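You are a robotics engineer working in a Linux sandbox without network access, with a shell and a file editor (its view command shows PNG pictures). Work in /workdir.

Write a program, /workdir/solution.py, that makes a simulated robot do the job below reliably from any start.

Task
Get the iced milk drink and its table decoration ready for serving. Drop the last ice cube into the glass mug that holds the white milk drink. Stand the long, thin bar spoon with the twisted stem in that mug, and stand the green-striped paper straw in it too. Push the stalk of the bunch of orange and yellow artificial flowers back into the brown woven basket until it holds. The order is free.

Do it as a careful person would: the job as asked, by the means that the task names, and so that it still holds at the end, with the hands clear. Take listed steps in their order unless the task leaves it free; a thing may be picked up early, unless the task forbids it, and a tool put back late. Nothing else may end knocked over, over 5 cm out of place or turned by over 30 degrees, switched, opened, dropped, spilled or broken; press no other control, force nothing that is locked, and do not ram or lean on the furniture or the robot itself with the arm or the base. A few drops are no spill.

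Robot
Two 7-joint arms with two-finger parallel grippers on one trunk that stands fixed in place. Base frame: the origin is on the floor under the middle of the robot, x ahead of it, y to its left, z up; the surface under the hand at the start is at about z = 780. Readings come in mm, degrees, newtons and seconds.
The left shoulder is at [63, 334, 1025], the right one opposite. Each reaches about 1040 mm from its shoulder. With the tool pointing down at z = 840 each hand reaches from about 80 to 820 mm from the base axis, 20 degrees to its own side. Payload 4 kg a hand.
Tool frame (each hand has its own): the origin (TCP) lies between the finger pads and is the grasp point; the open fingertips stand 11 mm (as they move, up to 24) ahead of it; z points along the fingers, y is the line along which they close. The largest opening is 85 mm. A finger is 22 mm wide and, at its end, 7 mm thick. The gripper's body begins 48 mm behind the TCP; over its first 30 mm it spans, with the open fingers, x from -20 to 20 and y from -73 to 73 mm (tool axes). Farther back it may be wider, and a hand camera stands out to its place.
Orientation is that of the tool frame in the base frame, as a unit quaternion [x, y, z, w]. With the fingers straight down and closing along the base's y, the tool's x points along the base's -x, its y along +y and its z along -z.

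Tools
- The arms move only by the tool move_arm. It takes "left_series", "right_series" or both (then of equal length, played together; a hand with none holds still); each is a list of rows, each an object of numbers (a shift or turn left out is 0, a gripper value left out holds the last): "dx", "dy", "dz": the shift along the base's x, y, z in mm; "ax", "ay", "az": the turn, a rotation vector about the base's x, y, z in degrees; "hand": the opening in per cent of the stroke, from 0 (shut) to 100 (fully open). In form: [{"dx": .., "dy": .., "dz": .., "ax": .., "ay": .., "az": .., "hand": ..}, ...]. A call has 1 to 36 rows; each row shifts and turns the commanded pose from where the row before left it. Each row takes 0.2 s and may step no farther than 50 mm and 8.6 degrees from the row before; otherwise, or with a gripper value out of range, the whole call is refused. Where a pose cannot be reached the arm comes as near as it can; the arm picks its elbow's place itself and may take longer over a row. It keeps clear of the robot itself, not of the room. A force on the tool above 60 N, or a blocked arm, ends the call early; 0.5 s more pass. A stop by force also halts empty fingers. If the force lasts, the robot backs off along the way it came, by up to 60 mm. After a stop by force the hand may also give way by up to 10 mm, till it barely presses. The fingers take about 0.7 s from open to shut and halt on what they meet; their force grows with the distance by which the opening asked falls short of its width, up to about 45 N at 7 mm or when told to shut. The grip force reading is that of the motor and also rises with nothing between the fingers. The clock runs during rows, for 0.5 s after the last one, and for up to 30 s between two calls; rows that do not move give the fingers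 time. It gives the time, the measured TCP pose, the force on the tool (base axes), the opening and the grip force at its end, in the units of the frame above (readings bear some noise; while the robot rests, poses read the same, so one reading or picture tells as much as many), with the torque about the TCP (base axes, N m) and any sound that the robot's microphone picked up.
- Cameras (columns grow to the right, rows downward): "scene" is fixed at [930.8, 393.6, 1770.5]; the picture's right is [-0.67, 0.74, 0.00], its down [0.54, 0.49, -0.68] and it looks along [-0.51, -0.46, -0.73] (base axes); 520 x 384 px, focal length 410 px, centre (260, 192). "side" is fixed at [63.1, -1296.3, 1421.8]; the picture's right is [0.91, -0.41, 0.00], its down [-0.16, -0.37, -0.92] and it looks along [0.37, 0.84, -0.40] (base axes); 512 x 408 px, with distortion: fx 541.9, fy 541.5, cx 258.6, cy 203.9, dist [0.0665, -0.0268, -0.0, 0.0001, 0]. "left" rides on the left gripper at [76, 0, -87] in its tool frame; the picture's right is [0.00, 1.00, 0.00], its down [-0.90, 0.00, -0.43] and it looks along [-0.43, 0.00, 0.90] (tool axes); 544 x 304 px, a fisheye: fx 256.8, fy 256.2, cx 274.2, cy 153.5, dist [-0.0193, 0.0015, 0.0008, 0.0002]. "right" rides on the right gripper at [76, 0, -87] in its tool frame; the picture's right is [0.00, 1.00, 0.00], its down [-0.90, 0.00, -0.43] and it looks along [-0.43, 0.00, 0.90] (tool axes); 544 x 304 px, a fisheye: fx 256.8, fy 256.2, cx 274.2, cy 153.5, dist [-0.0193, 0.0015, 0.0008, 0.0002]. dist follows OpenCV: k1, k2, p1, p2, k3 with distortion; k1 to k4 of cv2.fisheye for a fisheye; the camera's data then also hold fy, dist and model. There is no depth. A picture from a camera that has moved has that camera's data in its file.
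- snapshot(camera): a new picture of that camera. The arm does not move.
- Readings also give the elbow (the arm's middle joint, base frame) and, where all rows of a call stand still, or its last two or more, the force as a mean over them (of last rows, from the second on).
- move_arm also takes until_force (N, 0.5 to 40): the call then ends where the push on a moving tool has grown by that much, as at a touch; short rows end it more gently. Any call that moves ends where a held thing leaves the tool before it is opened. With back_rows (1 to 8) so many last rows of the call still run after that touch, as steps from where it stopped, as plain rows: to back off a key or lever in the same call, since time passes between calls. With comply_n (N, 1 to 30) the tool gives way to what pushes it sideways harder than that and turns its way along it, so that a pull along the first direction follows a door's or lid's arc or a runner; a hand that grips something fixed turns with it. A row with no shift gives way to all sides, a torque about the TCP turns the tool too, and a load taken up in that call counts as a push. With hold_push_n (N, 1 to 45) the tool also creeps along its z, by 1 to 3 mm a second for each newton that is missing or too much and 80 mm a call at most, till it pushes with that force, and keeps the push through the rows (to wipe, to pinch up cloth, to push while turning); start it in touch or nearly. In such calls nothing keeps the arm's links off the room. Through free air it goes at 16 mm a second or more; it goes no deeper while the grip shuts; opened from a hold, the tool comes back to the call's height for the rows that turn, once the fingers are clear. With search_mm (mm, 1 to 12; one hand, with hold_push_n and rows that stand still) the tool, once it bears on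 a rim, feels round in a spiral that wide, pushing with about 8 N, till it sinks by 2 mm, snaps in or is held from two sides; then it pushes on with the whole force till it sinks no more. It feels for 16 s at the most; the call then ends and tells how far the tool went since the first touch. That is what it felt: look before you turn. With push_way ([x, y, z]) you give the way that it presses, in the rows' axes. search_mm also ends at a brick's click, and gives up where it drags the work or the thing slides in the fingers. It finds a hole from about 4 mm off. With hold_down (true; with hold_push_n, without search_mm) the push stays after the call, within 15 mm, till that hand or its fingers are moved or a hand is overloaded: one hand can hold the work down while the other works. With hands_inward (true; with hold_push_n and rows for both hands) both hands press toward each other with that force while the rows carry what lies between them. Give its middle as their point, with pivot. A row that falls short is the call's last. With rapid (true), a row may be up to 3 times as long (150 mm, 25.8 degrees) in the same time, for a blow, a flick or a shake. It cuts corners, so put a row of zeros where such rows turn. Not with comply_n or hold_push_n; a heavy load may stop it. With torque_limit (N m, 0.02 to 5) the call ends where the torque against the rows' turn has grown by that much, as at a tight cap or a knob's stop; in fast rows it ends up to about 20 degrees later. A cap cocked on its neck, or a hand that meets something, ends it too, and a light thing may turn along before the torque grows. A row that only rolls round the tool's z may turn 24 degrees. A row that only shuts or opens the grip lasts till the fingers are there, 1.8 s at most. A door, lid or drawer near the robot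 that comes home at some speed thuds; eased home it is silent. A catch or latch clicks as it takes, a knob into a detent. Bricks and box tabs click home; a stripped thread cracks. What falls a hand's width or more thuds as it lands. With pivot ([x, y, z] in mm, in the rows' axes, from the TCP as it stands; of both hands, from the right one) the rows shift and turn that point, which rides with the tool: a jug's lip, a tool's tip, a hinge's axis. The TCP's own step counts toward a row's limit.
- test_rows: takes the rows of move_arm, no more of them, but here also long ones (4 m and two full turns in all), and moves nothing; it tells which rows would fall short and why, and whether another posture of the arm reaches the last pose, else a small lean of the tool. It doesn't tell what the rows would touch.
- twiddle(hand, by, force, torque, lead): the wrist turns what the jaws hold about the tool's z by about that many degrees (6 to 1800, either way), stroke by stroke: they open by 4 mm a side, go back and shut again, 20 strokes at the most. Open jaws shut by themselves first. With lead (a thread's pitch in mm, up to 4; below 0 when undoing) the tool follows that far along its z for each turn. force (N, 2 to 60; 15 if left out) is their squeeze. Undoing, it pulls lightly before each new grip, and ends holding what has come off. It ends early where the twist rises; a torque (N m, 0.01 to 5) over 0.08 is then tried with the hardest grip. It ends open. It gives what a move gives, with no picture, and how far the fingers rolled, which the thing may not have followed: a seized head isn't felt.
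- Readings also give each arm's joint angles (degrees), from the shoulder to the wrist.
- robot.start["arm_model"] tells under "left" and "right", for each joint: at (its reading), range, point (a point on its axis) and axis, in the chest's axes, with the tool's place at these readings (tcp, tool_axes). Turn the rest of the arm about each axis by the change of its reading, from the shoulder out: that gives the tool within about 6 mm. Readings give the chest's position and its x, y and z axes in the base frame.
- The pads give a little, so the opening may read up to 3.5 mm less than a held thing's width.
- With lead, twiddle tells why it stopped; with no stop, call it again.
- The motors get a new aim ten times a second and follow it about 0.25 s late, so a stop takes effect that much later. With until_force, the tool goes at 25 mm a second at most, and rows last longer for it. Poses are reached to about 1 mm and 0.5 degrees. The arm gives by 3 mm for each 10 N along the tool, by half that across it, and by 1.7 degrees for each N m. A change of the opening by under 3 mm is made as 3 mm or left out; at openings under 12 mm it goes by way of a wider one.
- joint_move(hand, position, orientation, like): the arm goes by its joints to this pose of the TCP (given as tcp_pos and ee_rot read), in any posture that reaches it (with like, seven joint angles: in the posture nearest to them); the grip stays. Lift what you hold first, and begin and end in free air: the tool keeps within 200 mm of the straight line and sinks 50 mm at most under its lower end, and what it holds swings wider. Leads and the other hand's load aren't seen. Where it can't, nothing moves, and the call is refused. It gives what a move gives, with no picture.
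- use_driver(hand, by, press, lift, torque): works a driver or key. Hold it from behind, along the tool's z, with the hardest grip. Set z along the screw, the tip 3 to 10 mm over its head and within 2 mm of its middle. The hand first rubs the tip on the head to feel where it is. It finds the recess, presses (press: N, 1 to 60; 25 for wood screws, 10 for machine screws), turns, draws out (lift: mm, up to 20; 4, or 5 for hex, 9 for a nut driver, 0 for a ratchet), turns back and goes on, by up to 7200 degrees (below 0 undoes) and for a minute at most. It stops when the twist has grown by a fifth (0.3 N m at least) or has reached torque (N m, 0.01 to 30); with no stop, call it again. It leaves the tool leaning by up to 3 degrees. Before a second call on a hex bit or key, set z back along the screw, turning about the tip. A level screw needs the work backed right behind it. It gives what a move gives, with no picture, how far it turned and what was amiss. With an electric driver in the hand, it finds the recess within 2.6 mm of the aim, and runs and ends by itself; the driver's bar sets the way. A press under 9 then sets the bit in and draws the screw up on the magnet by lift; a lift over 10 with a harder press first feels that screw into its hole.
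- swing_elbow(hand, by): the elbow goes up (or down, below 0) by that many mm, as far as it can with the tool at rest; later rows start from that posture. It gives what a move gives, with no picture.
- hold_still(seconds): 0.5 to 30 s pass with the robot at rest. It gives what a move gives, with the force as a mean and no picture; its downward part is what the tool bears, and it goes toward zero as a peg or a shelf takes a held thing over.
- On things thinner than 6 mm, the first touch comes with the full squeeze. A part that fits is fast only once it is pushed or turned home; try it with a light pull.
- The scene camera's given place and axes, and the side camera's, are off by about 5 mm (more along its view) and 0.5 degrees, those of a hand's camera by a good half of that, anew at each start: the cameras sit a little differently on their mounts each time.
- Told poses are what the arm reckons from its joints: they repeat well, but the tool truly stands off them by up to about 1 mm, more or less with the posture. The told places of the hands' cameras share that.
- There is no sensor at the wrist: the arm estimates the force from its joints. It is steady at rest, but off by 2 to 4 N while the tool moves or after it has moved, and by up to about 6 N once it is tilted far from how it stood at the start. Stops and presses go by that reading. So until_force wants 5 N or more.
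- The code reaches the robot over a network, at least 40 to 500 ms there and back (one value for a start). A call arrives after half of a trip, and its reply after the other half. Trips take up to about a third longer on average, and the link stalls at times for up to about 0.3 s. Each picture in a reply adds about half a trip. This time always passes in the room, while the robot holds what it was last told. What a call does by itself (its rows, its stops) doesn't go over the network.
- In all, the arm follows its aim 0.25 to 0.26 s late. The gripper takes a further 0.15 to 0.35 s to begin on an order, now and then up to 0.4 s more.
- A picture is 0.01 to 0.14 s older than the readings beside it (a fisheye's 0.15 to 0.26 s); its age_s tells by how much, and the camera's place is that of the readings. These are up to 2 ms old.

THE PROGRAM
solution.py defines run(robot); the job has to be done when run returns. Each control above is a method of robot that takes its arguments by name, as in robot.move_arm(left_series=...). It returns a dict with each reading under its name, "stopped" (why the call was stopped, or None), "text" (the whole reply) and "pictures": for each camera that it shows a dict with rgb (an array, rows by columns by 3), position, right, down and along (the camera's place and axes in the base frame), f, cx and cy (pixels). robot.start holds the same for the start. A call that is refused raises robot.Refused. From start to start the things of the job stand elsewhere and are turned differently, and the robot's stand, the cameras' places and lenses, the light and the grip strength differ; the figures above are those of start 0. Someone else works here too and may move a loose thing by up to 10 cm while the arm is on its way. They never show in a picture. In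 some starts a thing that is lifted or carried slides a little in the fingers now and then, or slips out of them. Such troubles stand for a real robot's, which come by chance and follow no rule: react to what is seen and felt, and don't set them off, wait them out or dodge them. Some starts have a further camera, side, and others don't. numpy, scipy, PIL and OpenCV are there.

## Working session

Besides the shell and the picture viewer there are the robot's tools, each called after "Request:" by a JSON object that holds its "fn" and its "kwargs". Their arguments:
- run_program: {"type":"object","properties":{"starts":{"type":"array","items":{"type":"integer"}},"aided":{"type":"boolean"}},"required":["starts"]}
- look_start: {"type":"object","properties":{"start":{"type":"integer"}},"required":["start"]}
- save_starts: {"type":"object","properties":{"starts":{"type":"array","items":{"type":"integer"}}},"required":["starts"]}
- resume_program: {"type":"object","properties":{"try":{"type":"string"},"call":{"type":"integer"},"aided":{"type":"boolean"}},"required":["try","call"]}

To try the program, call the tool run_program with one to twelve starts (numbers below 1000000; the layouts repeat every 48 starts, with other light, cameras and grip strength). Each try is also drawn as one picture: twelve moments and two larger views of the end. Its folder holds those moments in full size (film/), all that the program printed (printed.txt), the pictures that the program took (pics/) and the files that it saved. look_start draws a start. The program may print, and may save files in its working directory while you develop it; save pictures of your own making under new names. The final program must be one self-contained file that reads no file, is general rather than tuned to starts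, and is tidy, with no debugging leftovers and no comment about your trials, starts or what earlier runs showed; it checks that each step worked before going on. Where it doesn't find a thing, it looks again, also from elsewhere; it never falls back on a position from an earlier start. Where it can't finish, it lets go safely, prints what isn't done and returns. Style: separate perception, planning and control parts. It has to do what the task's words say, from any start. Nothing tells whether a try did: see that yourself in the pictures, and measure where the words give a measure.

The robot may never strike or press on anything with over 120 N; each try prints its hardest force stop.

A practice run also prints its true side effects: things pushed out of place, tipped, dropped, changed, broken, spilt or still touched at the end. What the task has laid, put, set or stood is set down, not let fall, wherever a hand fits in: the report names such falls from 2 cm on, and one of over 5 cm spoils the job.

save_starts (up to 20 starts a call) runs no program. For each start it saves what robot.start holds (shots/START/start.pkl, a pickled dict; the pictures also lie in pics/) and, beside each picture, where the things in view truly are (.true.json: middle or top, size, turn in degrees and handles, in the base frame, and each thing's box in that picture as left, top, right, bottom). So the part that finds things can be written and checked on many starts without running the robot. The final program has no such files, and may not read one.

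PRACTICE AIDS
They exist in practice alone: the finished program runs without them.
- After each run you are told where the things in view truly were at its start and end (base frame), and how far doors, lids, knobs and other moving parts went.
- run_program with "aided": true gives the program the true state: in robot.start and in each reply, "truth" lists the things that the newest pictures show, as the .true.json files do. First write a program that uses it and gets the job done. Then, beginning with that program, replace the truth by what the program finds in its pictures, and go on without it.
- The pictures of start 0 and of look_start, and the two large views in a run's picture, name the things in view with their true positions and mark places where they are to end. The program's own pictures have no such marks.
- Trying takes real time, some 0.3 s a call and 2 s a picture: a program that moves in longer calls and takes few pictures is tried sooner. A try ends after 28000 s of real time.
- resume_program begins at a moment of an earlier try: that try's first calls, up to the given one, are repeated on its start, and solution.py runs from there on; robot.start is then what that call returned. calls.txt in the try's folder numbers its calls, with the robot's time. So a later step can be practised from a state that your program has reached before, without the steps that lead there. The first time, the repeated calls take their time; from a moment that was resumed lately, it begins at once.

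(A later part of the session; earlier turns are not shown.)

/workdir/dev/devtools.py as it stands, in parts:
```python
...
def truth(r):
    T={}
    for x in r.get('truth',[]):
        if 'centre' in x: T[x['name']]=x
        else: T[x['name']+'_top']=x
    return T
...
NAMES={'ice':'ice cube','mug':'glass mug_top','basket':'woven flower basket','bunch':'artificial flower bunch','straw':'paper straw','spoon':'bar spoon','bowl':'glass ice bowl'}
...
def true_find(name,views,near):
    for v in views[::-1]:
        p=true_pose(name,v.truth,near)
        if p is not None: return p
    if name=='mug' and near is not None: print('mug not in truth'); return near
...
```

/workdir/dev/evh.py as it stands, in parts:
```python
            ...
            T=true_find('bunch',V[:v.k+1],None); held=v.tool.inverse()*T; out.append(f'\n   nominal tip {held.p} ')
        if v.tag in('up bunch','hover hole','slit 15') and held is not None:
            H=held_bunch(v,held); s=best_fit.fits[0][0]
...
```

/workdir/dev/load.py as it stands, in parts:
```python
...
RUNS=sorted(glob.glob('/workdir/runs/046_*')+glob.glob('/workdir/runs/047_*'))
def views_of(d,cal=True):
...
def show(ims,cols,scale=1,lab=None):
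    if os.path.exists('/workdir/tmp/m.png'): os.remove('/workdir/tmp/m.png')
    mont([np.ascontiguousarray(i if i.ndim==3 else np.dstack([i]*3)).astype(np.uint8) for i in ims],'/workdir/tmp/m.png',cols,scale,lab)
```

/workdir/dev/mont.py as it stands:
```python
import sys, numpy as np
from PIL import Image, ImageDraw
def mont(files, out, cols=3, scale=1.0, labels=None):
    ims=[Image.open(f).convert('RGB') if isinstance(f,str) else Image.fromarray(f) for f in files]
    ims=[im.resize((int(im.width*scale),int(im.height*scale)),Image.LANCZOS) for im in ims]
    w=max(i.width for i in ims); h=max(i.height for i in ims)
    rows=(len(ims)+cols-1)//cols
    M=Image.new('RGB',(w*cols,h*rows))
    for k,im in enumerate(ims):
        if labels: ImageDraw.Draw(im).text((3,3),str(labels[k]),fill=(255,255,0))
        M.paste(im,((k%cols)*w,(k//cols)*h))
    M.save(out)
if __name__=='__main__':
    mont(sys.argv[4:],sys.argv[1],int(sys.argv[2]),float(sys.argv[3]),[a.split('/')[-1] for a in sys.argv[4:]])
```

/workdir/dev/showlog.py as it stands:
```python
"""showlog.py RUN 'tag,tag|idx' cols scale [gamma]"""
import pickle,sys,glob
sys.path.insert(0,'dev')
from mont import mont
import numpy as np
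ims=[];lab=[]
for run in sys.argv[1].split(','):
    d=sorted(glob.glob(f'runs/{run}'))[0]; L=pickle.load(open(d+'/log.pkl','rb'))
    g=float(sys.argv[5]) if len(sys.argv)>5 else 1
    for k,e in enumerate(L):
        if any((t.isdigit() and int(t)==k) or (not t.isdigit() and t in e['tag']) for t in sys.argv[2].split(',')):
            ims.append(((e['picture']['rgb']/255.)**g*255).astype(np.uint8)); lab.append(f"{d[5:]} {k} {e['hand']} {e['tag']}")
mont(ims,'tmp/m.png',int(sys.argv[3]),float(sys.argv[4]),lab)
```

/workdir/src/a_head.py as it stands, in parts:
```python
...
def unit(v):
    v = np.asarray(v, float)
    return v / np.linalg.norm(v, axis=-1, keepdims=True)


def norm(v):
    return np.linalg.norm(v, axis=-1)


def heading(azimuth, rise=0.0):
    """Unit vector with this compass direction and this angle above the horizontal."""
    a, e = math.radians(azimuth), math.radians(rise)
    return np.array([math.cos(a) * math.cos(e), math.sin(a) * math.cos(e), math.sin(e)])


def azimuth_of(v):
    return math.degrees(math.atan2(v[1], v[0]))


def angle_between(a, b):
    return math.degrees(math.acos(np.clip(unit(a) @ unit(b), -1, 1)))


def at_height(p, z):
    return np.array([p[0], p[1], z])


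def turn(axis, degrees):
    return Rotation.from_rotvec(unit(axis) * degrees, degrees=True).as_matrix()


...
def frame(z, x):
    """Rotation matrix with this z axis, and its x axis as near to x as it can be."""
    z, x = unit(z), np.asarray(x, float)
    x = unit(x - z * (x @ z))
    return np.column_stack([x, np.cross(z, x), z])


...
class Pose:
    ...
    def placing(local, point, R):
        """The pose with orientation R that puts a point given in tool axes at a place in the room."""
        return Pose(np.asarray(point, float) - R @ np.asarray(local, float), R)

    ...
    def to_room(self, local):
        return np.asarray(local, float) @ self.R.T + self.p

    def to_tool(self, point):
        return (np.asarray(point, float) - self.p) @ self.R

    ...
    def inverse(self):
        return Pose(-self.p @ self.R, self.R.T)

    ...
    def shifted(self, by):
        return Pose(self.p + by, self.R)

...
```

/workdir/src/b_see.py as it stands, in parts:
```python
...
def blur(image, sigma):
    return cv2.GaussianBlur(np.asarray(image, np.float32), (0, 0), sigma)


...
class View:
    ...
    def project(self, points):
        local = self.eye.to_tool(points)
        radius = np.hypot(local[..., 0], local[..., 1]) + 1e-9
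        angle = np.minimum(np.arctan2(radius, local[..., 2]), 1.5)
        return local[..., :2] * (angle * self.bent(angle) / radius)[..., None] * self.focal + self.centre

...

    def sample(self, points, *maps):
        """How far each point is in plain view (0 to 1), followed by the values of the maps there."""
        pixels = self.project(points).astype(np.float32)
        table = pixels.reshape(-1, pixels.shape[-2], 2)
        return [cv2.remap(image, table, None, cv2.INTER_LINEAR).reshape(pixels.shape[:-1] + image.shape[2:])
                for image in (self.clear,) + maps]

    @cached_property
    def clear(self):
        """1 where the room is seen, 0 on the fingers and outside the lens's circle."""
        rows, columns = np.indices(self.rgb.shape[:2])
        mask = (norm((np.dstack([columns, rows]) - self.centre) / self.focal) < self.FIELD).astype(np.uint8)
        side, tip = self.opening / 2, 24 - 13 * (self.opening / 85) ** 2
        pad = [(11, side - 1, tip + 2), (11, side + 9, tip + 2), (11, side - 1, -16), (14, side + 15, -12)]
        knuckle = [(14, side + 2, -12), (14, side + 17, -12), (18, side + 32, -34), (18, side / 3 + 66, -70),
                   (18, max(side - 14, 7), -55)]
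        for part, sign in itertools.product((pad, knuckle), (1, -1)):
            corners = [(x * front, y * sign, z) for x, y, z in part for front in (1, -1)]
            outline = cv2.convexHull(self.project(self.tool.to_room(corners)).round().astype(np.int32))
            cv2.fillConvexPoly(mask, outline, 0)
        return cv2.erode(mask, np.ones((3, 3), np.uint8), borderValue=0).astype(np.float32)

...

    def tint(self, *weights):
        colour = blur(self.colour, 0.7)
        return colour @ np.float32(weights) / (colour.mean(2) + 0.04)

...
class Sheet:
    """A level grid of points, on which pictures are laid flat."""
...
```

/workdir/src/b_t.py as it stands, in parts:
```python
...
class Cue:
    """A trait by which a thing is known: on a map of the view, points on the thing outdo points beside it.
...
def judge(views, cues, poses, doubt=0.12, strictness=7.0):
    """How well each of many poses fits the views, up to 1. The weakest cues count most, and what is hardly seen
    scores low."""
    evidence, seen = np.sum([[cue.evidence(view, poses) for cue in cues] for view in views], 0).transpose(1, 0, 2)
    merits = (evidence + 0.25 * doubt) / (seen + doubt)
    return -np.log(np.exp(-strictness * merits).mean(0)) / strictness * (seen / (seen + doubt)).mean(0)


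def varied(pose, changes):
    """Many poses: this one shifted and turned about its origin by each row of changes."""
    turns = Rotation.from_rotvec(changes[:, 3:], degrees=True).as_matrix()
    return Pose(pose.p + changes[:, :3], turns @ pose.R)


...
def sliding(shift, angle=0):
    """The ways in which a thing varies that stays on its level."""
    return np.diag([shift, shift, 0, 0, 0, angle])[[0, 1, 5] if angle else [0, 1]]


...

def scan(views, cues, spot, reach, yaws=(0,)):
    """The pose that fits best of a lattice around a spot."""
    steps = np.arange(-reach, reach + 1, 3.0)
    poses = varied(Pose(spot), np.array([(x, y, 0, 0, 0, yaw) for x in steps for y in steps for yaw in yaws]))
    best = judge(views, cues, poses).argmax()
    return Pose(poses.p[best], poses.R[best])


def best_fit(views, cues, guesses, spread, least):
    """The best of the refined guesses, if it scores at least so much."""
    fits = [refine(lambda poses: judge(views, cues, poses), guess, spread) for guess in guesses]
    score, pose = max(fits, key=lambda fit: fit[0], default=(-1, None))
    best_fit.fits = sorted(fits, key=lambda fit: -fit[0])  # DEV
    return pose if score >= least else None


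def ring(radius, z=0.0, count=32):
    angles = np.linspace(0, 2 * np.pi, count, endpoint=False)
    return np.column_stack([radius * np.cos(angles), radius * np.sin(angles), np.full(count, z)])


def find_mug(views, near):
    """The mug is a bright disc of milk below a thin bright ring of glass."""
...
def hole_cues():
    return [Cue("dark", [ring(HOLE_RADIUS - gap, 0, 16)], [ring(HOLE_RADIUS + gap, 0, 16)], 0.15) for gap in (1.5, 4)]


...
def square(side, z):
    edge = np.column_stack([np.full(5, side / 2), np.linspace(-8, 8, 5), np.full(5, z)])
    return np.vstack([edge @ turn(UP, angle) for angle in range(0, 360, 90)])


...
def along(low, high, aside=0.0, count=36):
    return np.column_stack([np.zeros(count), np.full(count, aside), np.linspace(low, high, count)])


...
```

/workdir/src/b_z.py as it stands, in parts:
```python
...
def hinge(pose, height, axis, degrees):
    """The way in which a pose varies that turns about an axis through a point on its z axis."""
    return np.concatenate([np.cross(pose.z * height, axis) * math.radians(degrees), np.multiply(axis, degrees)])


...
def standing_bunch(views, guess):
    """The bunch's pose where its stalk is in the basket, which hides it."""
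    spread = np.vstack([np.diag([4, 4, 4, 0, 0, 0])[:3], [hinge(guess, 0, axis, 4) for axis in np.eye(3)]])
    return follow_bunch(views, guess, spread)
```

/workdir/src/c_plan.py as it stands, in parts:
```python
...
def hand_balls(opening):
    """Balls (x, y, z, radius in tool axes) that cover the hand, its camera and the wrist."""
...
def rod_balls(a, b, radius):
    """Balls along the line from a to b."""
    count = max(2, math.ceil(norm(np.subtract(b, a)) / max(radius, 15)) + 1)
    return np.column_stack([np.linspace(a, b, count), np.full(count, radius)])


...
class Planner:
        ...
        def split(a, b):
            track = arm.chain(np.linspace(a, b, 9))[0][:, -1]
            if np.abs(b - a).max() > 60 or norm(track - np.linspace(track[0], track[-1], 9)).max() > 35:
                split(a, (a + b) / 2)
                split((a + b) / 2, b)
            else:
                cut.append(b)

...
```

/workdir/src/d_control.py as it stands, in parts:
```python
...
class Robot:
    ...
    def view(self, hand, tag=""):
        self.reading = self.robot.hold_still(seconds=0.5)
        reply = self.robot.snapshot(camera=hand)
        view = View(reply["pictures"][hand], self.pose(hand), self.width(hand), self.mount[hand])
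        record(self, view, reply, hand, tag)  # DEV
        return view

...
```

```bash
cd /workdir && python - <<'E'
exec(open('/workdir/dev/load.py').read())
np.set_printoptions(precision=0,suppress=True)
for d in RUNS:
    V=views_of(d); B=None
    for v in V:
        if v.tag=='slit 15':
            T=true_find('bunch',V[:[u.k for u in V if u.tag=='at bunch' and u.k<v.k][-1]+1],None); held=V[[u.k for u in V if u.tag=='at bunch' and u.k<v.k][-1]].tool.inverse()*T
        if v.tag=='near bunch' and v.hand=='right':
            L=Pose(np.array(v.reading['left_tcp_pos']),Rotation.from_quat(v.reading['left_ee_rot']).as_matrix()); G=L*held
            B=standing_bunch([V[v.k-1],v],G); s=best_fit.fits[0][0]
        if v.tag=='at crown':
            y=v.tool.R[:,1]@B.R; z=v.tool.z@B.R; n=V[v.k+1]
            print(d[-3:],'%.2f'%s,'dcrown',B.to_room(CROWN)-G.to_room(CROWN),'close az',round(azimuth_of(y)%180),'yz %.2f'%y[2],'tilt',round(angle_between(z,-UP)),'to',round(azimuth_of(z)),'crown in tool',v.tool.to_tool(B.to_room(CROWN)),'basket',B.p[:2],'FL',np.array(v.reading['left_wrist_force']),n.tag,n.opening,np.array(n.reading['left_wrist_force']),np.array(n.reading['right_wrist_force']))
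E
grep -h crown runs/047_*/printed.txt
```

```text
t13 0.90 dcrown [ 4. -6.  6.] close az 158 yz 0.20 tilt 30 to -133 crown in tool [ 3.  3. 12.] basket [ 758. -162.] FL [-3.  3.  4.] backed 22.4 [-2.  3.  2.] [ 1. -0.  0.]
rt2 0.86 dcrown [-1. -4.  6.] close az 160 yz 0.47 tilt 53 to -134 crown in tool [ 1.  2. 13.] basket [ 943. -145.] FL [ 2.  2. -1.] backed 21.7 [1. 0. 1.] [-1.  1.  1.]
100 0.88 dcrown [ 1. -4.  6.] close az 5 yz 0.35 tilt 43 to -108 crown in tool [-0.  2. 12.] basket [ 863. -128.] FL [ 0.  1. -1.] recover 8.7 [ 1. -0. -2.] [-0.  3. -1.]
101 0.86 dcrown [ 2. -1.  4.] close az 59 yz 0.01 tilt 5 to 153 crown in tool [-1.  1. 15.] basket [ 595. -238.] FL [ 1. -1. -1.] shut crown 19.6 [-1. -3. -4.] [1. 0. 2.]
102 0.88 dcrown [ 12. -19.   9.] close az 84 yz -0.07 tilt 38 to 180 crown in tool [ 3.  3. 16.] basket [ 860. -101.] FL [ 2. -3.  3.] shut crown 20.1 [ 0. -2.  3.] [-2. -2.  4.]
103 0.87 dcrown [ 1. -1.  5.] close az 57 yz -0.01 tilt 6 to 140 crown in tool [-2. -0. 14.] basket [ 580. -218.] FL [ 0.  5. -1.] shut crown 19.6 [ 1.  6. -4.] [0. 0. 2.]
104 0.89 dcrown [ 4. -2.  6.] close az 59 yz 0.01 tilt 27 to 148 crown in tool [ 4.  2. 14.] basket [ 656. -204.] FL [ 3. -2. -3.] shut crown 19.5 [ 4. -2. -3.] [-1. -1.  1.]
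105 0.86 dcrown [-2. -7.  4.] close az 169 yz 0.41 tilt 53 to -121 crown in tool [ 1.  2. 10.] basket [ 933. -114.] FL [1. 2. 0.] shut crown 19.5 [ 3.  2. -2.] [-2. -0.  2.]
106 0.86 dcrown [ 5. -2.  2.] close az 18 yz 0.42 tilt 52 to -93 crown in tool [-3.  4. 18.] basket [ 791. -159.] FL [ 2.  2. -2.] shut crown 0.0 [ 1.  1. -1.] [-3. -1.  6.]
107 0.83 dcrown [ 7. -6.  2.] close az 17 yz 0.41 tilt 49 to -96 crown in tool [-3.  7. 14.] basket [ 839. -120.] FL [-2.  1.  1.] shut crown 19.7 [ 0.  2. -0.] [-3. -2.  6.]
108 0.89 dcrown [ 1. -2.  5.] close az 63 yz 0.04 tilt 28 to 148 crown in tool [ 4.  1. 15.] basket [ 694. -188.] FL [ 1.  2. -0.] shut crown 19.7 [ 2.  1. -1.] [-1.  0. -0.]
109 0.84 dcrown [-1. -3.  4.] close az 61 yz 0.07 tilt 27 to 143 crown in tool [ 3.  3. 13.] basket [ 758. -162.] FL [-0.  0. -2.] shut crown 19.6 [ 0.  3. -2.] [-1. -2.  0.]
110 0.87 dcrown [ 1. -5.  3.] close az 4 yz 0.40 tilt 51 to -107 crown in tool [-2.  3. 12.] basket [ 879. -162.] FL [ 3.  0. -2.] recover 8.7 [ 2. -1. -2.] [ 2. -0.  1.]
111 0.86 dcrown [-0. -2.  6.] close az 70 yz 0.03 tilt 28 to 156 crown in tool [ 3.  2. 14.] basket [ 654. -115.] FL [ 2. -2. -2.] shut crown 19.5 [ 3. -1. -2.] [ 1. -0. -1.]
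crown 19.6 tilt 3 slid 30 33 1 True 24.8
crown 20.1 tilt 35 slid 5 7 3 False 2.3
crown 19.6 tilt 2 slid 30 34 1 True 27.7
crown 19.5 tilt 20 slid 32 35 1 True 23.3
crown 19.5 tilt 54 slid 31 34 3 True 2.5
crown 19.7 tilt 54 slid 30 33 2 True 26.9
crown 19.7 tilt 20 slid 32 35 1 True 18.9
crown 19.6 tilt 20 slid 34 35 1 True 23.3
crown 19.5 tilt 19 slid 32 35 1 True 23.1
```

```bash
cd /workdir && python dev/showlog.py '047_start104,047_start110' "up ice,hover mug,check ice,up straw,watch straw,check straw,up spoon,watch spoon,check spoon" 5 0.72
```

```text
(no output)
```

View /workdir/tmp/m.png

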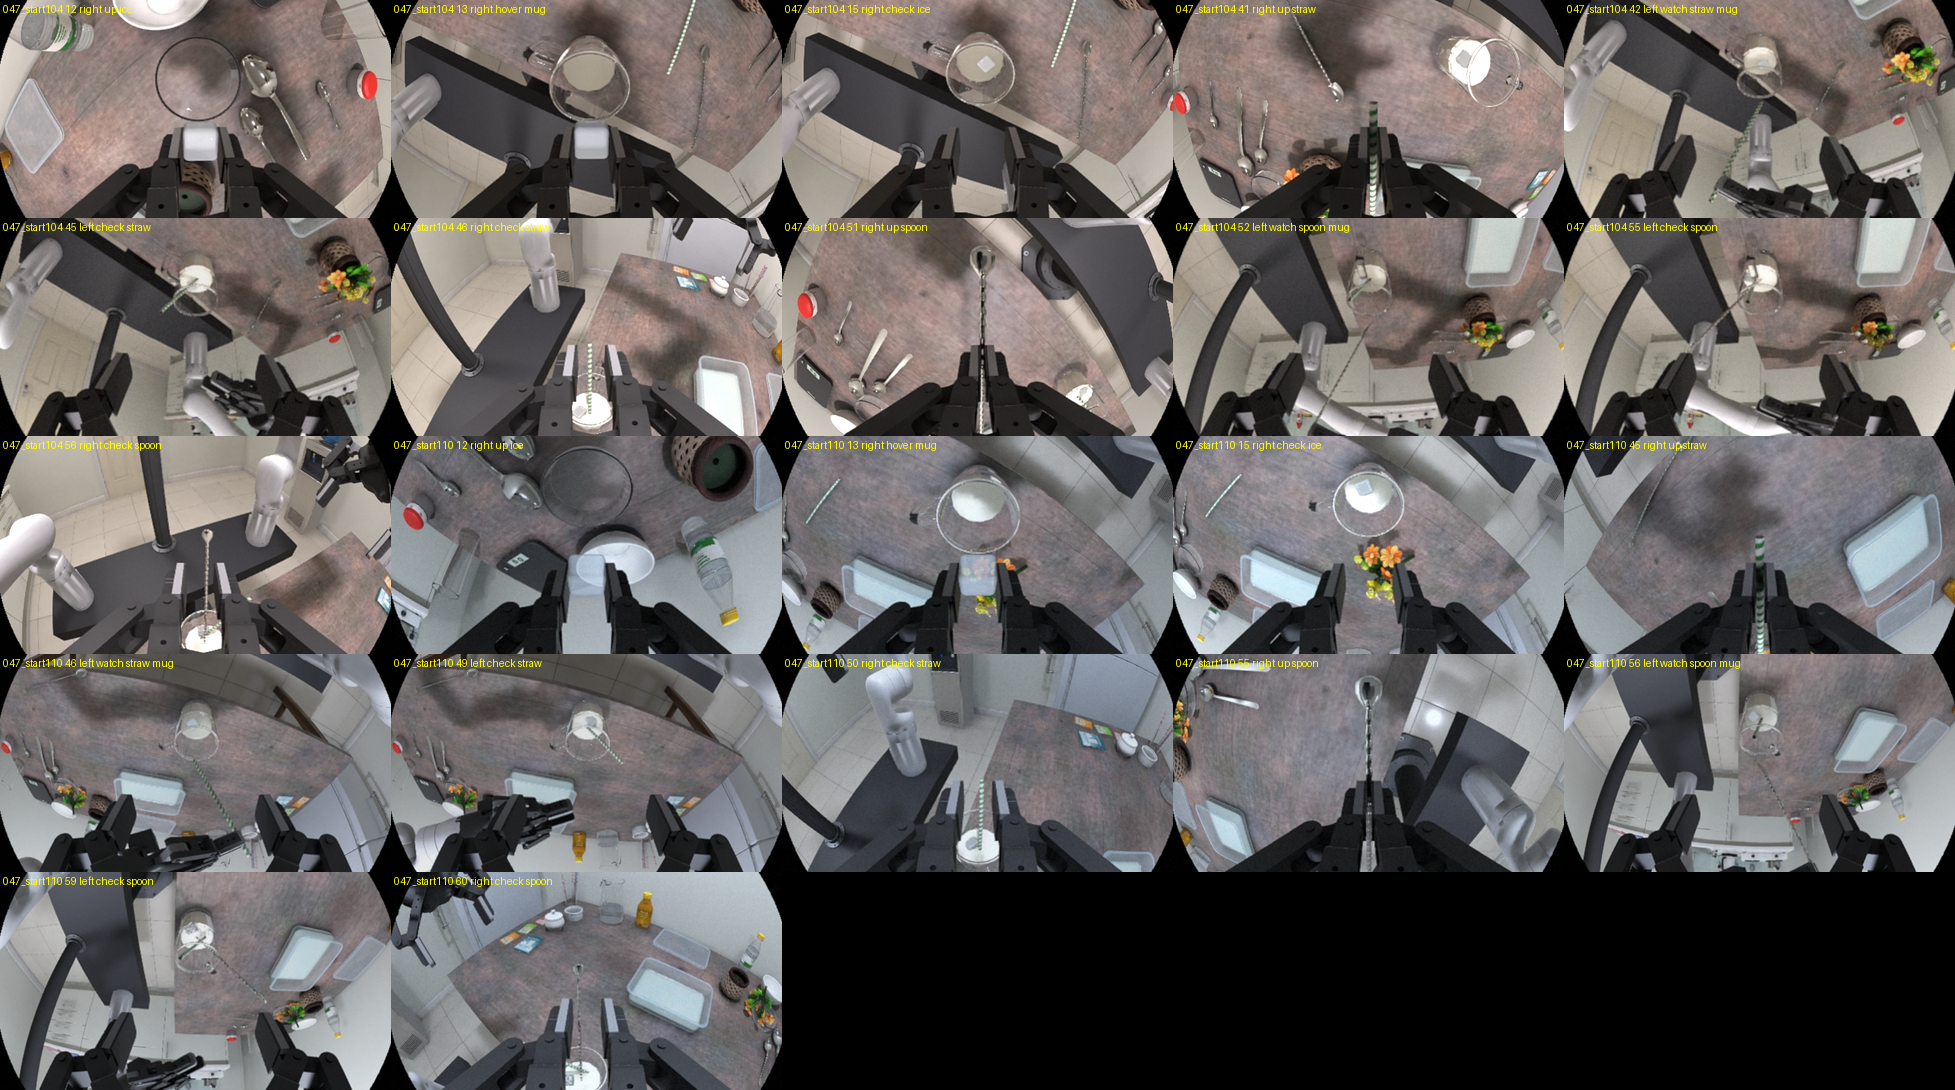

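```bash
cd /workdir && grep held runs/04[67]_*/printed.txt; python - <<'E'
exec(open('/workdir/dev/load.py').read())
np.set_printoptions(precision=0,suppress=True)
for d in RUNS:
    V=views_of(d); out=[]
    for v in V:
        if v.hand=='left' and v.tag in('bottom straw','check straw','mouth spoon','bottom spoon','check spoon'):
            m=true_find('mug',V[:v.k+1],None).p; s=''
            for n in('straw','spoon','ice'):
                t=v.truth.get(NAMES[n])
                if t is None or t['centre'][2]<800 or (n!='straw' and v.tag not in('check spoon','check straw')): continue
                c=np.array(t['centre'])-[m[0],m[1],0]
                if n=='ice': s+=f' ice r{norm(c[:2]):.0f}@{azimuth_of(c):.0f} z{c[2]:.0f}'
                else: s+=f' {n[:2]} r{norm(c[:2]):.0f}@{azimuth_of(c):.0f} z{c[2]:.0f} t{t["tilt"]}'
            out.append(v.tag[0]+v.tag.split()[1][:2]+':'+s)
    print(d[-3:],' |'.join(out))
print(V[-2].truth.get(NAMES['straw']),V[-2].truth.get(NAMES['spoon']))
E
```

```text
runs/046_start13/printed.txt:held bunch [-37.7   0.   29.1] -> [-37.8   0.8  28.6] 2.5
runs/046_start13/printed.txt:held straw [-168.    -0.    21.3] -> [-167.     0.6   20.4] 68 -105.0
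runs/046_start13/printed.txt:held spoon [-212.     0.    21.3] -> [-212.9    2.3   21.3] 68 -135.0
runs/046_start2/printed.txt:held bunch [-37.7   0.   29.1] -> [-37.4   0.5  28.1] 0.9
runs/046_start2/printed.txt:held straw [-168.     0.    21.3] -> [-170.3    1.8   21.4] 68 -105.0
runs/046_start2/printed.txt:held spoon [-212.    -0.    21.3] -> [-210.4    0.3   31.2] 71 -105.0
runs/047_start100/printed.txt:    held = self.pick(holder, "bunch", stalk_grasps, STALK_OPENING, 0, (5, 12))
runs/047_start102/printed.txt:held bunch [-1.1  0.1 -5.1] 9.7
runs/047_start105/printed.txt:held bunch [-2.1  1.6 -1.3] 2.0
runs/047_start107/printed.txt:held straw [-413.  -35. -309.] 109 80.0
runs/047_start107/printed.txt:held spoon [ 0. -3. -2.] 68 -144.0
t13 bst: st r21@115 z887 t68 |cst: st r21@95 z879 t63 ice r14@-90 z835 |msp: st r21@95 z879 t63 |bsp: st r19@84 z878 t65 |csp: st r27@98 z881 t67 sp r41@54 z916 t61 ice r23@-157 z840
rt2 bst: st r21@113 z884 t68 |cst: st r22@108 z879 t63 ice r15@-90 z835 |msp: st r22@108 z879 t63 |bsp: st r19@81 z878 t61 |csp: st r33@106 z902 t63 sp r40@76 z917 t62 ice r23@-131 z836
100 
101 bst: st r15@98 z883 t68 |cst: st r18@90 z878 t61 ice r17@170 z834 |msp: st r18@90 z878 t61 |bsp: st r28@96 z901 t52 |csp: st r19@99 z878 t61 sp r41@10 z917 t61 ice r17@118 z835
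102 msp: |bsp: |csp: sp r40@23 z916 t61 ice r19@-65 z834
103 msp: |bsp: |csp: sp r40@84 z916 t61 ice r16@153 z835
104 bst: st r15@106 z884 t68 |cst: st r18@106 z878 t61 ice r19@-162 z834 |msp: st r18@106 z878 t61 |bsp: st r25@116 z895 t61 |csp: st r27@112 z893 t73 sp r40@157 z917 t61 ice r24@161 z834
105 msp: |bsp: |csp: sp r41@-17 z917 t61 ice r19@-43 z835
106 
107 bst: |cst: ice r11@-90 z835 |msp: |bsp: |csp: sp r41@31 z916 t60 ice r21@39 z835
108 bst: st r13@113 z883 t68 |cst: st r17@103 z878 t60 ice r18@139 z835 |msp: st r17@103 z878 t60 |bsp: st r19@106 z878 t61 |csp: st r19@106 z878 t62 sp r41@16 z917 t61 ice r19@99 z835
109 bst: st r15@110 z883 t85 |cst: st r18@106 z876 t79 ice r17@-173 z835 |msp: st r18@106 z876 t79 |bsp: st r18@103 z877 t78 |csp: st r19@96 z877 t77 sp r40@14 z917 t61 ice r18@119 z835
110 bst: st r15@110 z884 t68 |cst: st r18@99 z878 t60 ice r14@163 z835 |msp: st r18@99 z878 t60 |bsp: st r28@94 z898 t53 |csp: st r29@92 z897 t57 sp r40@35 z917 t61 ice r24@123 z834
111 bst: st r14@111 z884 t68 |cst: st r17@103 z878 t60 ice r16@176 z835 |msp: st r17@103 z878 t60 |bsp: st r18@103 z878 t63 |csp: st r21@98 z879 t66 sp r40@40 z917 t61 ice r19@155 z835
{'name': 'paper straw', 'centre': [379.0, 144.0, 879.0], 'size': [197.0, 6.0, 6.0], 'yaw': -52.0, 'tilt': 66, 'foot_top_z': [790.0, 968.0]} {'name': 'bar spoon', 'centre': [413.0, 149.0, 917.0], 'size': [290.0, 24.0, 7.0], 'yaw': -138.0, 'tilt': 61, 'foot_top_z': [788.0, 1045.0], 'handles': [[429.0, 163.0, 954.0]]}
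```

```bash
cd /workdir && python - <<'E'
s=open('src/b_see.py').read()
s=s.replace('''    def tint(self, *weights):''','''    @cached_property
    def thin(self):
        """High on thin things, whether lighter or darker than what is behind them."""
        behind = cv2.medianBlur(((self.light + 3.3) * 75).astype(np.uint8), 17) / 75 - 3.3
        return blur(np.minimum(np.abs(blur(self.light, 0.6) - behind), 0.4), 0.8)

    def tint(self, *weights):''')
open('src/b_see.py','w').write(s)
s=open('src/b_t.py').read()
s+='''def shaft_cues(name, low, high, pieces=3):
    """A stick in the air is a thin line before any background."""
    beside = ring(9, 0, 4)
    ends = np.linspace(low, high, pieces + 1)
    lines = [along(a, b, 0, 20) for a, b in zip(ends, ends[1:])]
    cues = [Cue("thin", [line], [line + aside for aside in beside], 0.04, 0.01, np.mean) for line in lines]
    if name == "straw":
        cues += [Cue("green", [line], [line + aside for aside in beside], 0.03, 0.0, np.mean) for line in lines]
    return cues


def held_stick(name, view, guess, hold):
    """Where a stick is that the other hand holds so far from its foot: it may have slid and turned between the pads."""
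    across = guess.R[:, 1]
    ways = np.array([hinge(guess, hold, across, 1), [*np.cross(across, guess.z), 0, 0, 0]])
    cues = shaft_cues(name, 10, hold - 30)
    changes = np.array([(pitch, shift) for pitch in np.arange(-20, 20.1, 0.5) for shift in range(-8, 9, 2)])
    poses = varied(guess, changes @ ways)
    best = (judge([view], cues, poses) - 0.005 * np.abs(changes[:, 0])).argmax()
    return best_fit([view], cues, [Pose(poses.p[best], poses.R[best])], ways * [[0.4], [1]], 0.3)


def standing_stick(name, views, mug):
    """Where a stick is that stands on the mug's bottom and leans on its rim."""
    feet = mug.p + np.vstack([ring(radius, MUG_FLOOR - MUG_RIM, count) for radius, count in ((32, 36), (22, 24), (11, 12))])
    rests = mug.p + ring(MUG_RADIUS - 5, 0, 120)
    feet, rests = np.repeat(feet, len(rests), 0), np.tile(rests, (len(feet), 1))
    z = unit(rests - feet)
    y = unit(np.cross(UP, z))
    poses = Pose(feet, np.stack([np.cross(y, z), y, z], -1))
    cues = shaft_cues(name, 95, STICK_LENGTH[name] - 12)
    scores = np.concatenate([judge(views, cues, Pose(poses.p[part], poses.R[part]))
                             for part in np.array_split(np.arange(len(feet)), 8)])
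    guesses = [Pose(poses.p[i], poses.R[i]) for i in np.argsort(-scores)[:3]]
    return best_fit(views, cues, guesses, np.diag([1.5, 1.5, 0, 0.7, 0.7, 0])[[0, 1, 3, 4]], 0.3)


'''
open('src/b_t.py','w').write(s)
E
cat > dev/evs.py <<'E'
exec(open('/workdir/dev/load.py').read())
np.set_printoptions(precision=0,suppress=True)
ims=[]
def draw(v,P,L):
    a=v.rgb.copy()
    for q in v.project(P.to_room(along(0,L,0,8))): cv2.circle(a,tuple(q.round().astype(int)),4,(255,0,255),1)
    ims.append(a)
for d in RUNS:
    V=views_of(d); out=[]
    for v in V:
        for n in('straw','spoon'):
            L=STICK_LENGTH[n]
            if v.tag=='watch %s mug'%n and sys.argv[1]=='held':
                R=Pose(np.array(v.reading['right_tcp_pos']),Rotation.from_quat(v.reading['right_ee_rot']).as_matrix()); sg=np.sign(R.R[2,0])
                G=R*Pose(np.array([-sg*STICK_HOLD[n],0,21.3]),frame([sg,0,0],UP))
                held_stick(n,v,G,STICK_HOLD[n]); s,P=best_fit.fits[0]; t=v.truth.get(NAMES[n])
                held_stick(n,v,G.shifted(G.R[:,0]*45+G.R[:,1]*20),STICK_HOLD[n]); s2=best_fit.fits[0][0]
                out.append(f'{n} {s:.2f}/{s2:.2f} foot {G.to_tool(P.p)} tilt {90-angle_between(P.z,UP):.0f} vs {t and t["tilt"]}'); draw(v,P,L)
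            if v.tag=='check '+n and v.hand=='right' and sys.argv[1]=='stand':
                S=[V[v.k-1],v]; m=find_mug([V[v.k-1]],true_find('mug',V[:v.k+1],None)) or true_find('mug',V[:v.k+1],None)
                standing_stick(n,S,m); s,P=best_fit.fits[0]; t=v.truth.get(NAMES[n]) or S[0].truth.get(NAMES[n])
                o=f'{n} {s:.2f} dc {P.to_room([0,0,L/2])-t["centre"]} tilt {90-angle_between(P.z,UP):.0f} vs {t["tilt"]}'; draw(S[0],P,L); draw(v,P,L)
                if n=='straw': standing_stick('spoon',S,m); o+=' neg %.2f'%best_fit.fits[0][0]
                else:
                    standing_stick('straw',S,m); s,P=best_fit.fits[0]; t=v.truth.get(NAMES['straw']) or S[0].truth.get(NAMES['straw']); o+=' straw %.2f'%s+(f' dc {P.to_room([0,0,98.5])-t["centre"]}' if t else ' neg')
                out.append(o)
    print(d[-3:],' | '.join(out))
if sys.argv[1]=='held': show(ims,5,.7)
E
export OMP_NUM_THREADS=1; python dev/evs.py held > tmp/o1 2>&1 & python dev/evs.py stand > tmp/o2 2>&1; wait; cat tmp/o1 tmp/o2
```

```text
t13 straw 0.10/-0.04 foot [ 4. -0. -0.] tilt 69 vs 68 | spoon 0.37/0.06 foot [ 3. -0. -0.] tilt 68 vs 68
rt2 straw 0.57/-0.03 foot [-1. -0. -0.] tilt 68 vs 68 | spoon 0.53/0.04 foot [ 7. -0. -0.] tilt 70 vs 71
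100 
101 straw 0.52/-0.03 foot [ 1. -0.  0.] tilt 68 vs 68 | spoon 0.30/0.08 foot [-1. -0.  0.] tilt 67 vs 68
102 spoon 0.15/0.01 foot [-2.  0. -0.] tilt 67 vs 68
103 spoon 0.41/0.01 foot [-2.  0.  0.] tilt 68 vs 68
104 straw 0.29/-0.03 foot [ 3. -0. -0.] tilt 68 vs 68 | spoon 0.44/0.07 foot [-1. -0. -0.] tilt 67 vs 68
105 spoon 0.39/-0.05 foot [-4.  0.  0.] tilt 67 vs 68
106 
107 straw 0.04/-0.05 foot [10. -0. -0.] tilt 68 vs 109 | spoon 0.37/-0.01 foot [-3.  0.  0.] tilt 67 vs 68
108 straw 0.46/-0.05 foot [2. 0. 0.] tilt 69 vs 68 | spoon 0.41/0.03 foot [ 0. -0. -0.] tilt 68 vs 68
109 straw 0.52/0.03 foot [ 2. -0. -0.] tilt 68 vs 85 | spoon 0.18/0.02 foot [-1. -0. -0.] tilt 67 vs 68
110 straw 0.52/-0.02 foot [ 0. -0.  0.] tilt 68 vs 68 | spoon 0.29/0.04 foot [-1. -0.  0.] tilt 67 vs 68
111 straw 0.51/0.02 foot [-1. -0.  0.] tilt 68 vs 68 | spoon 0.25/-0.00 foot [-1. -0.  0.] tilt 67 vs 68
t13 straw 0.49 dc [ 8. -1. -3.] tilt 60 vs 63 neg 0.21 | spoon 0.34 dc [-2.  4.  0.] tilt 60 vs 61 straw 0.45 dc [-1.  4. -1.]
rt2 straw 0.51 dc [21.  3. -0.] tilt 63 vs 63 neg 0.18 | spoon 0.40 dc [-2.  3.  1.] tilt 61 vs 62 straw 0.43 dc [ 15. -10. -24.]
100 
101 straw 0.37 dc [13.  7.  2.] tilt 65 vs 61 neg 0.11 | spoon 0.37 dc [ 1. -1. -2.] tilt 59 vs 61 straw 0.33 dc [2. 3. 1.]
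102 spoon 0.26 dc [  5. -30.   1.] tilt 60 vs 61 straw 0.56 dc [-76. 179. 102.]
103 spoon 0.40 dc [-11.  -0.   0.] tilt 60 vs 61 straw 0.25 dc [ -5. 208.  97.]
104 straw 0.33 dc [-5. 19. 11.] tilt 89 vs 61 neg 0.25 | spoon 0.26 dc [-0.  0. -1.] tilt 59 vs 61 straw 0.34 dc [ 6.  9. -8.]
105 spoon 0.34 dc [ 1. -0.  1.] tilt 61 vs 61 straw 0.27 dc [-112.  150.  104.]
106 
107 straw 0.12 dc [-193.  363.   96.] tilt 62 vs 109 neg 0.12 | spoon 0.28 dc [-16.  16.  -1.] tilt 59 vs 60 straw 0.25 dc [-156.  381.   94.]
108 straw 0.36 dc [-2. 17. 11.] tilt 86 vs 60 neg 0.12 | spoon 0.42 dc [-15.  25.   0.] tilt 61 vs 61 straw 0.39 dc [ 4.  3. -3.]
109 straw 0.55 dc [2. 7. 3.] tilt 64 vs 79 neg 0.37 | spoon 0.32 dc [-34.  36.  -1.] tilt 59 vs 61 straw 0.55 dc [-3. -8. -1.]
110 straw 0.58 dc [-17. -22.   1.] tilt 64 vs 60 neg 0.48 | spoon 0.21 dc [-66.   8.  17.] tilt 80 vs 61 straw 0.26 dc [ 25. -20. -18.]
111 straw 0.63 dc [-15. -20.   1.] tilt 64 vs 60 neg 0.49 | spoon 0.42 dc [-14.  13.  -1.] tilt 59 vs 61 straw 0.56 dc [ 1.  2. -3.]
```

```bash
cd /workdir && cat >> src/b_t.py <<'E'
def floating_ice(views, mug):
    """The cube in the mug is a bluish square on the milk."""
    cues = [Cue("blue", [square(ICE_SIDE - 2 * gap, 0)], [square(ICE_SIDE + 2 * gap, 0)], 0.025) for gap in (3, 5)]
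    return best_fit(views, cues, [scan(views, cues, at_height(mug.p, MILK_LEVEL), 18, range(0, 90, 15))], sliding(1.5, 7), 0.3)


def hole_in_slit(view, guess):
    """The hole in the foam, as the hand that holds the bunch sees it between its shut fingers."""
    cues = hole_cues()
    view.clear = np.ones_like(view.light)
    return best_fit([view], cues, [scan([view], cues, guess.p, 9, pitch=1.0)], sliding(0.5), 0.3)


E
python - <<'E'
s=open('/workdir/src/b_t.py').read()
s=s.replace("def scan(views, cues, spot, reach, yaws=(0,)):","def scan(views, cues, spot, reach, yaws=(0,), pitch=3.0):").replace("np.arange(-reach, reach + 1, 3.0)","np.arange(-reach, reach + 1, pitch)")
open('/workdir/src/b_t.py','w').write(s)
exec(open('/workdir/dev/load.py').read())
def clearance(a,b): return (norm(a[:, None, :3] - b[:, :3]) - a[:, None, 3] - b[:, 3]).min()
blooms=BUNCH[BUNCH[:,2]>70]; o=[]
body=np.vstack([rod_balls([0,-45,-62],[0,45,-62],20),rod_balls([0,0,-95],[0,0,-160],38),[[84,0,-100,20],[55,0,-118,16]],rod_balls([0,22,0],[0,42,-45],15),rod_balls([0,-22,0],[0,-42,-45],15)])
for around in range(-180,180,10):
    out=heading(around); L=Pose.placing([0,0,STALK_DEPTH],[0,0,STALK_HOLD],frame(-turn(np.cross(out,UP),STALK_SLANT)@out,UP))
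    o.append(f'{around}:{clearance(rod_balls(L.to_room(CAMERA_AT),out*10,0),blooms):.0f},{clearance(np.c_[L.to_room(body[:,:3]),body[:,3]],blooms):.0f},{clearance(np.c_[L.to_room(hand_balls(22)[:,:3]),hand_balls(22)[:,3]],blooms):.0f}')
print(' '.join(o))
np.set_printoptions(precision=1,suppress=True)
for d in RUNS:
    V=views_of(d); out=[]
    for v in V:
        if v.tag in('hover mug','check ice'):
            m=find_mug([v],true_find('mug',V[:v.k+1],None)); floating_ice([v],m); s,P=best_fit.fits[0]
            out.append(f'{v.tag} {s:.2f}'+(f' {(P.p-v.truth[NAMES["ice"]]["centre"])[:2]}' if v.tag=='check ice' and NAMES['ice'] in v.truth else ''))
        if v.tag in('hover hole','slit 15'):
            T=true_find('basket',V[:v.k+1],None); hole_in_slit(v,T.shifted(np.array([2.3,-2.6,0]))); s,P=best_fit.fits[0]; out.append(f'{v.tag} {s:.2f} {(P.p-T.p)[:2]}')
    print(d[-3:],' | '.join(out))
E
```

```text
-180:-7,4,-5 -170:-4,7,-1 -160:-3,9,0 -150:2,8,2 -140:10,10,6 -130:16,10,8 -120:13,9,8 -110:7,9,7 -100:5,8,7 -90:9,8,7 -80:15,7,7 -70:15,7,6 -60:11,6,6 -50:11,6,6 -40:8,6,3 -30:-2,1,-2 -20:-2,-4,-7 -10:-4,-5,-9 0:4,-10,-21 10:3,-15,-26 20:0,-14,-21 30:-2,-7,-17 40:1,-4,-8 50:7,-6,-9 60:-0,-6,-17 70:-4,-9,-23 80:2,-8,-20 90:-2,-7,-12 100:-9,-4,-6 110:-4,-1,-6 120:-9,3,-6 130:-8,3,-5 140:-1,4,-4 150:-1,6,-5 160:-8,4,-5 170:-12,5,-6
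t13 hover mug 0.19 | check ice 0.66 [0.4 2.4] | hover hole 0.70 [0.5 1.4] | slit 15 0.69 [-0.1  1.2]
rt2 hover mug 0.49 | check ice 0.67 [0.2 1.2] | hover hole 0.19 [-2.3 -7.8] | slit 15 0.21 [-6.8 -7.6]
100 hover mug 0.44 | check ice 0.62 [-1.  -1.8] | hover hole 0.16 [  3.3 -11.5] | slit 15 0.18 [ 3.5 -3.7]
101 hover mug 0.57 | check ice 0.65 [-0.1  0.4] | hover hole 0.71 [ 0.4 -1. ] | slit 15 0.68 [-0.5 -0.5]
102 hover mug 0.45 | check ice 0.63 [-2.1 -0. ] | hover hole 0.70 [-0.2 -0.9] | slit 15 0.69 [-1.  -0.5]
103 hover mug 0.60 | check ice 0.59 [-2.8  1.5] | hover hole 0.70 [-0.3 -1.2] | slit 15 0.70 [-0.7 -1.5]
104 hover mug 0.22 | check ice 0.67 [ 0.6 -0.3] | hover hole 0.34 [13.3  3.6] | slit 15 0.58 [10.2  6.5]
105 hover mug 0.32 | check ice 0.64 [-1.2  0.2] | hover hole 0.16 [10.3 -3.3] | slit 15 0.12 [-4.  -6.7]
106 hover mug 0.29 | check ice 0.64 [-0.  -0.8] | hover hole 0.17 [  3.9 -11.9] | slit 15 0.20 [ 0.2 -6.7]
107 hover mug 0.43 | check ice 0.38 [19.2 34.2] | hover hole 0.16 [ 3.9 -4. ] | slit 15 0.35 [-6.5  7.8]
108 hover mug 0.24 | check ice 0.65 [-0.5 -0.1] | hover hole 0.70 [0.4 0.8] | slit 15 0.68 [-1.7  0.6]
109 hover mug 0.34 | check ice 0.67 [-0.2 -1. ] | hover hole 0.72 [-0.2  1.3] | slit 15 0.69 [-0.9  1.1]
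110 hover mug 0.29 | check ice 0.64 [-0.3 -0.7] | hover hole 0.15 [ 3.5 -3.5] | slit 15 0.16 [-5.4 -3.2]
111 hover mug 0.25 | check ice 0.69 [ 0.8 -0.9] | hover hole 0.19 [ -4.7 -10.3] | slit 15 0.21 [-8.5 -6.7]
```

```bash
cd /workdir && python - <<'E'
exec(open('/workdir/dev/load.py').read())
ims=[];lab=[]
for d in RUNS:
    V=views_of(d)
    for v in V:
        if v.tag in('hover mug','check ice'):
            T=true_find('mug',V[:v.k+1],None); m=find_mug([v],T); sm=best_fit.fits[0][0]; floating_ice([v],m); s,P=best_fit.fits[0]
            G=Sheet(T.p-55,T.p+55,.8).at(MILK_LEVEL); _,a,b=v.sample(G,v.rgb,v.blue); a=a.copy()
            for q in (P.to_room(square(25,0))[:,:2]-T.p[:2]+55)/.8: a[int(np.clip(q[0],0,137)),int(np.clip(q[1],0,137))]=(255,0,0)
            ims+=[a,np.clip(b*700+100,0,255)]; lab+=[d[-3:]+' %.2f'%s,'%.2f %.0f'%(sm,norm(m.p-T.p))]
show(ims,12,1.1,lab)
E
```

```text
(no output)
```

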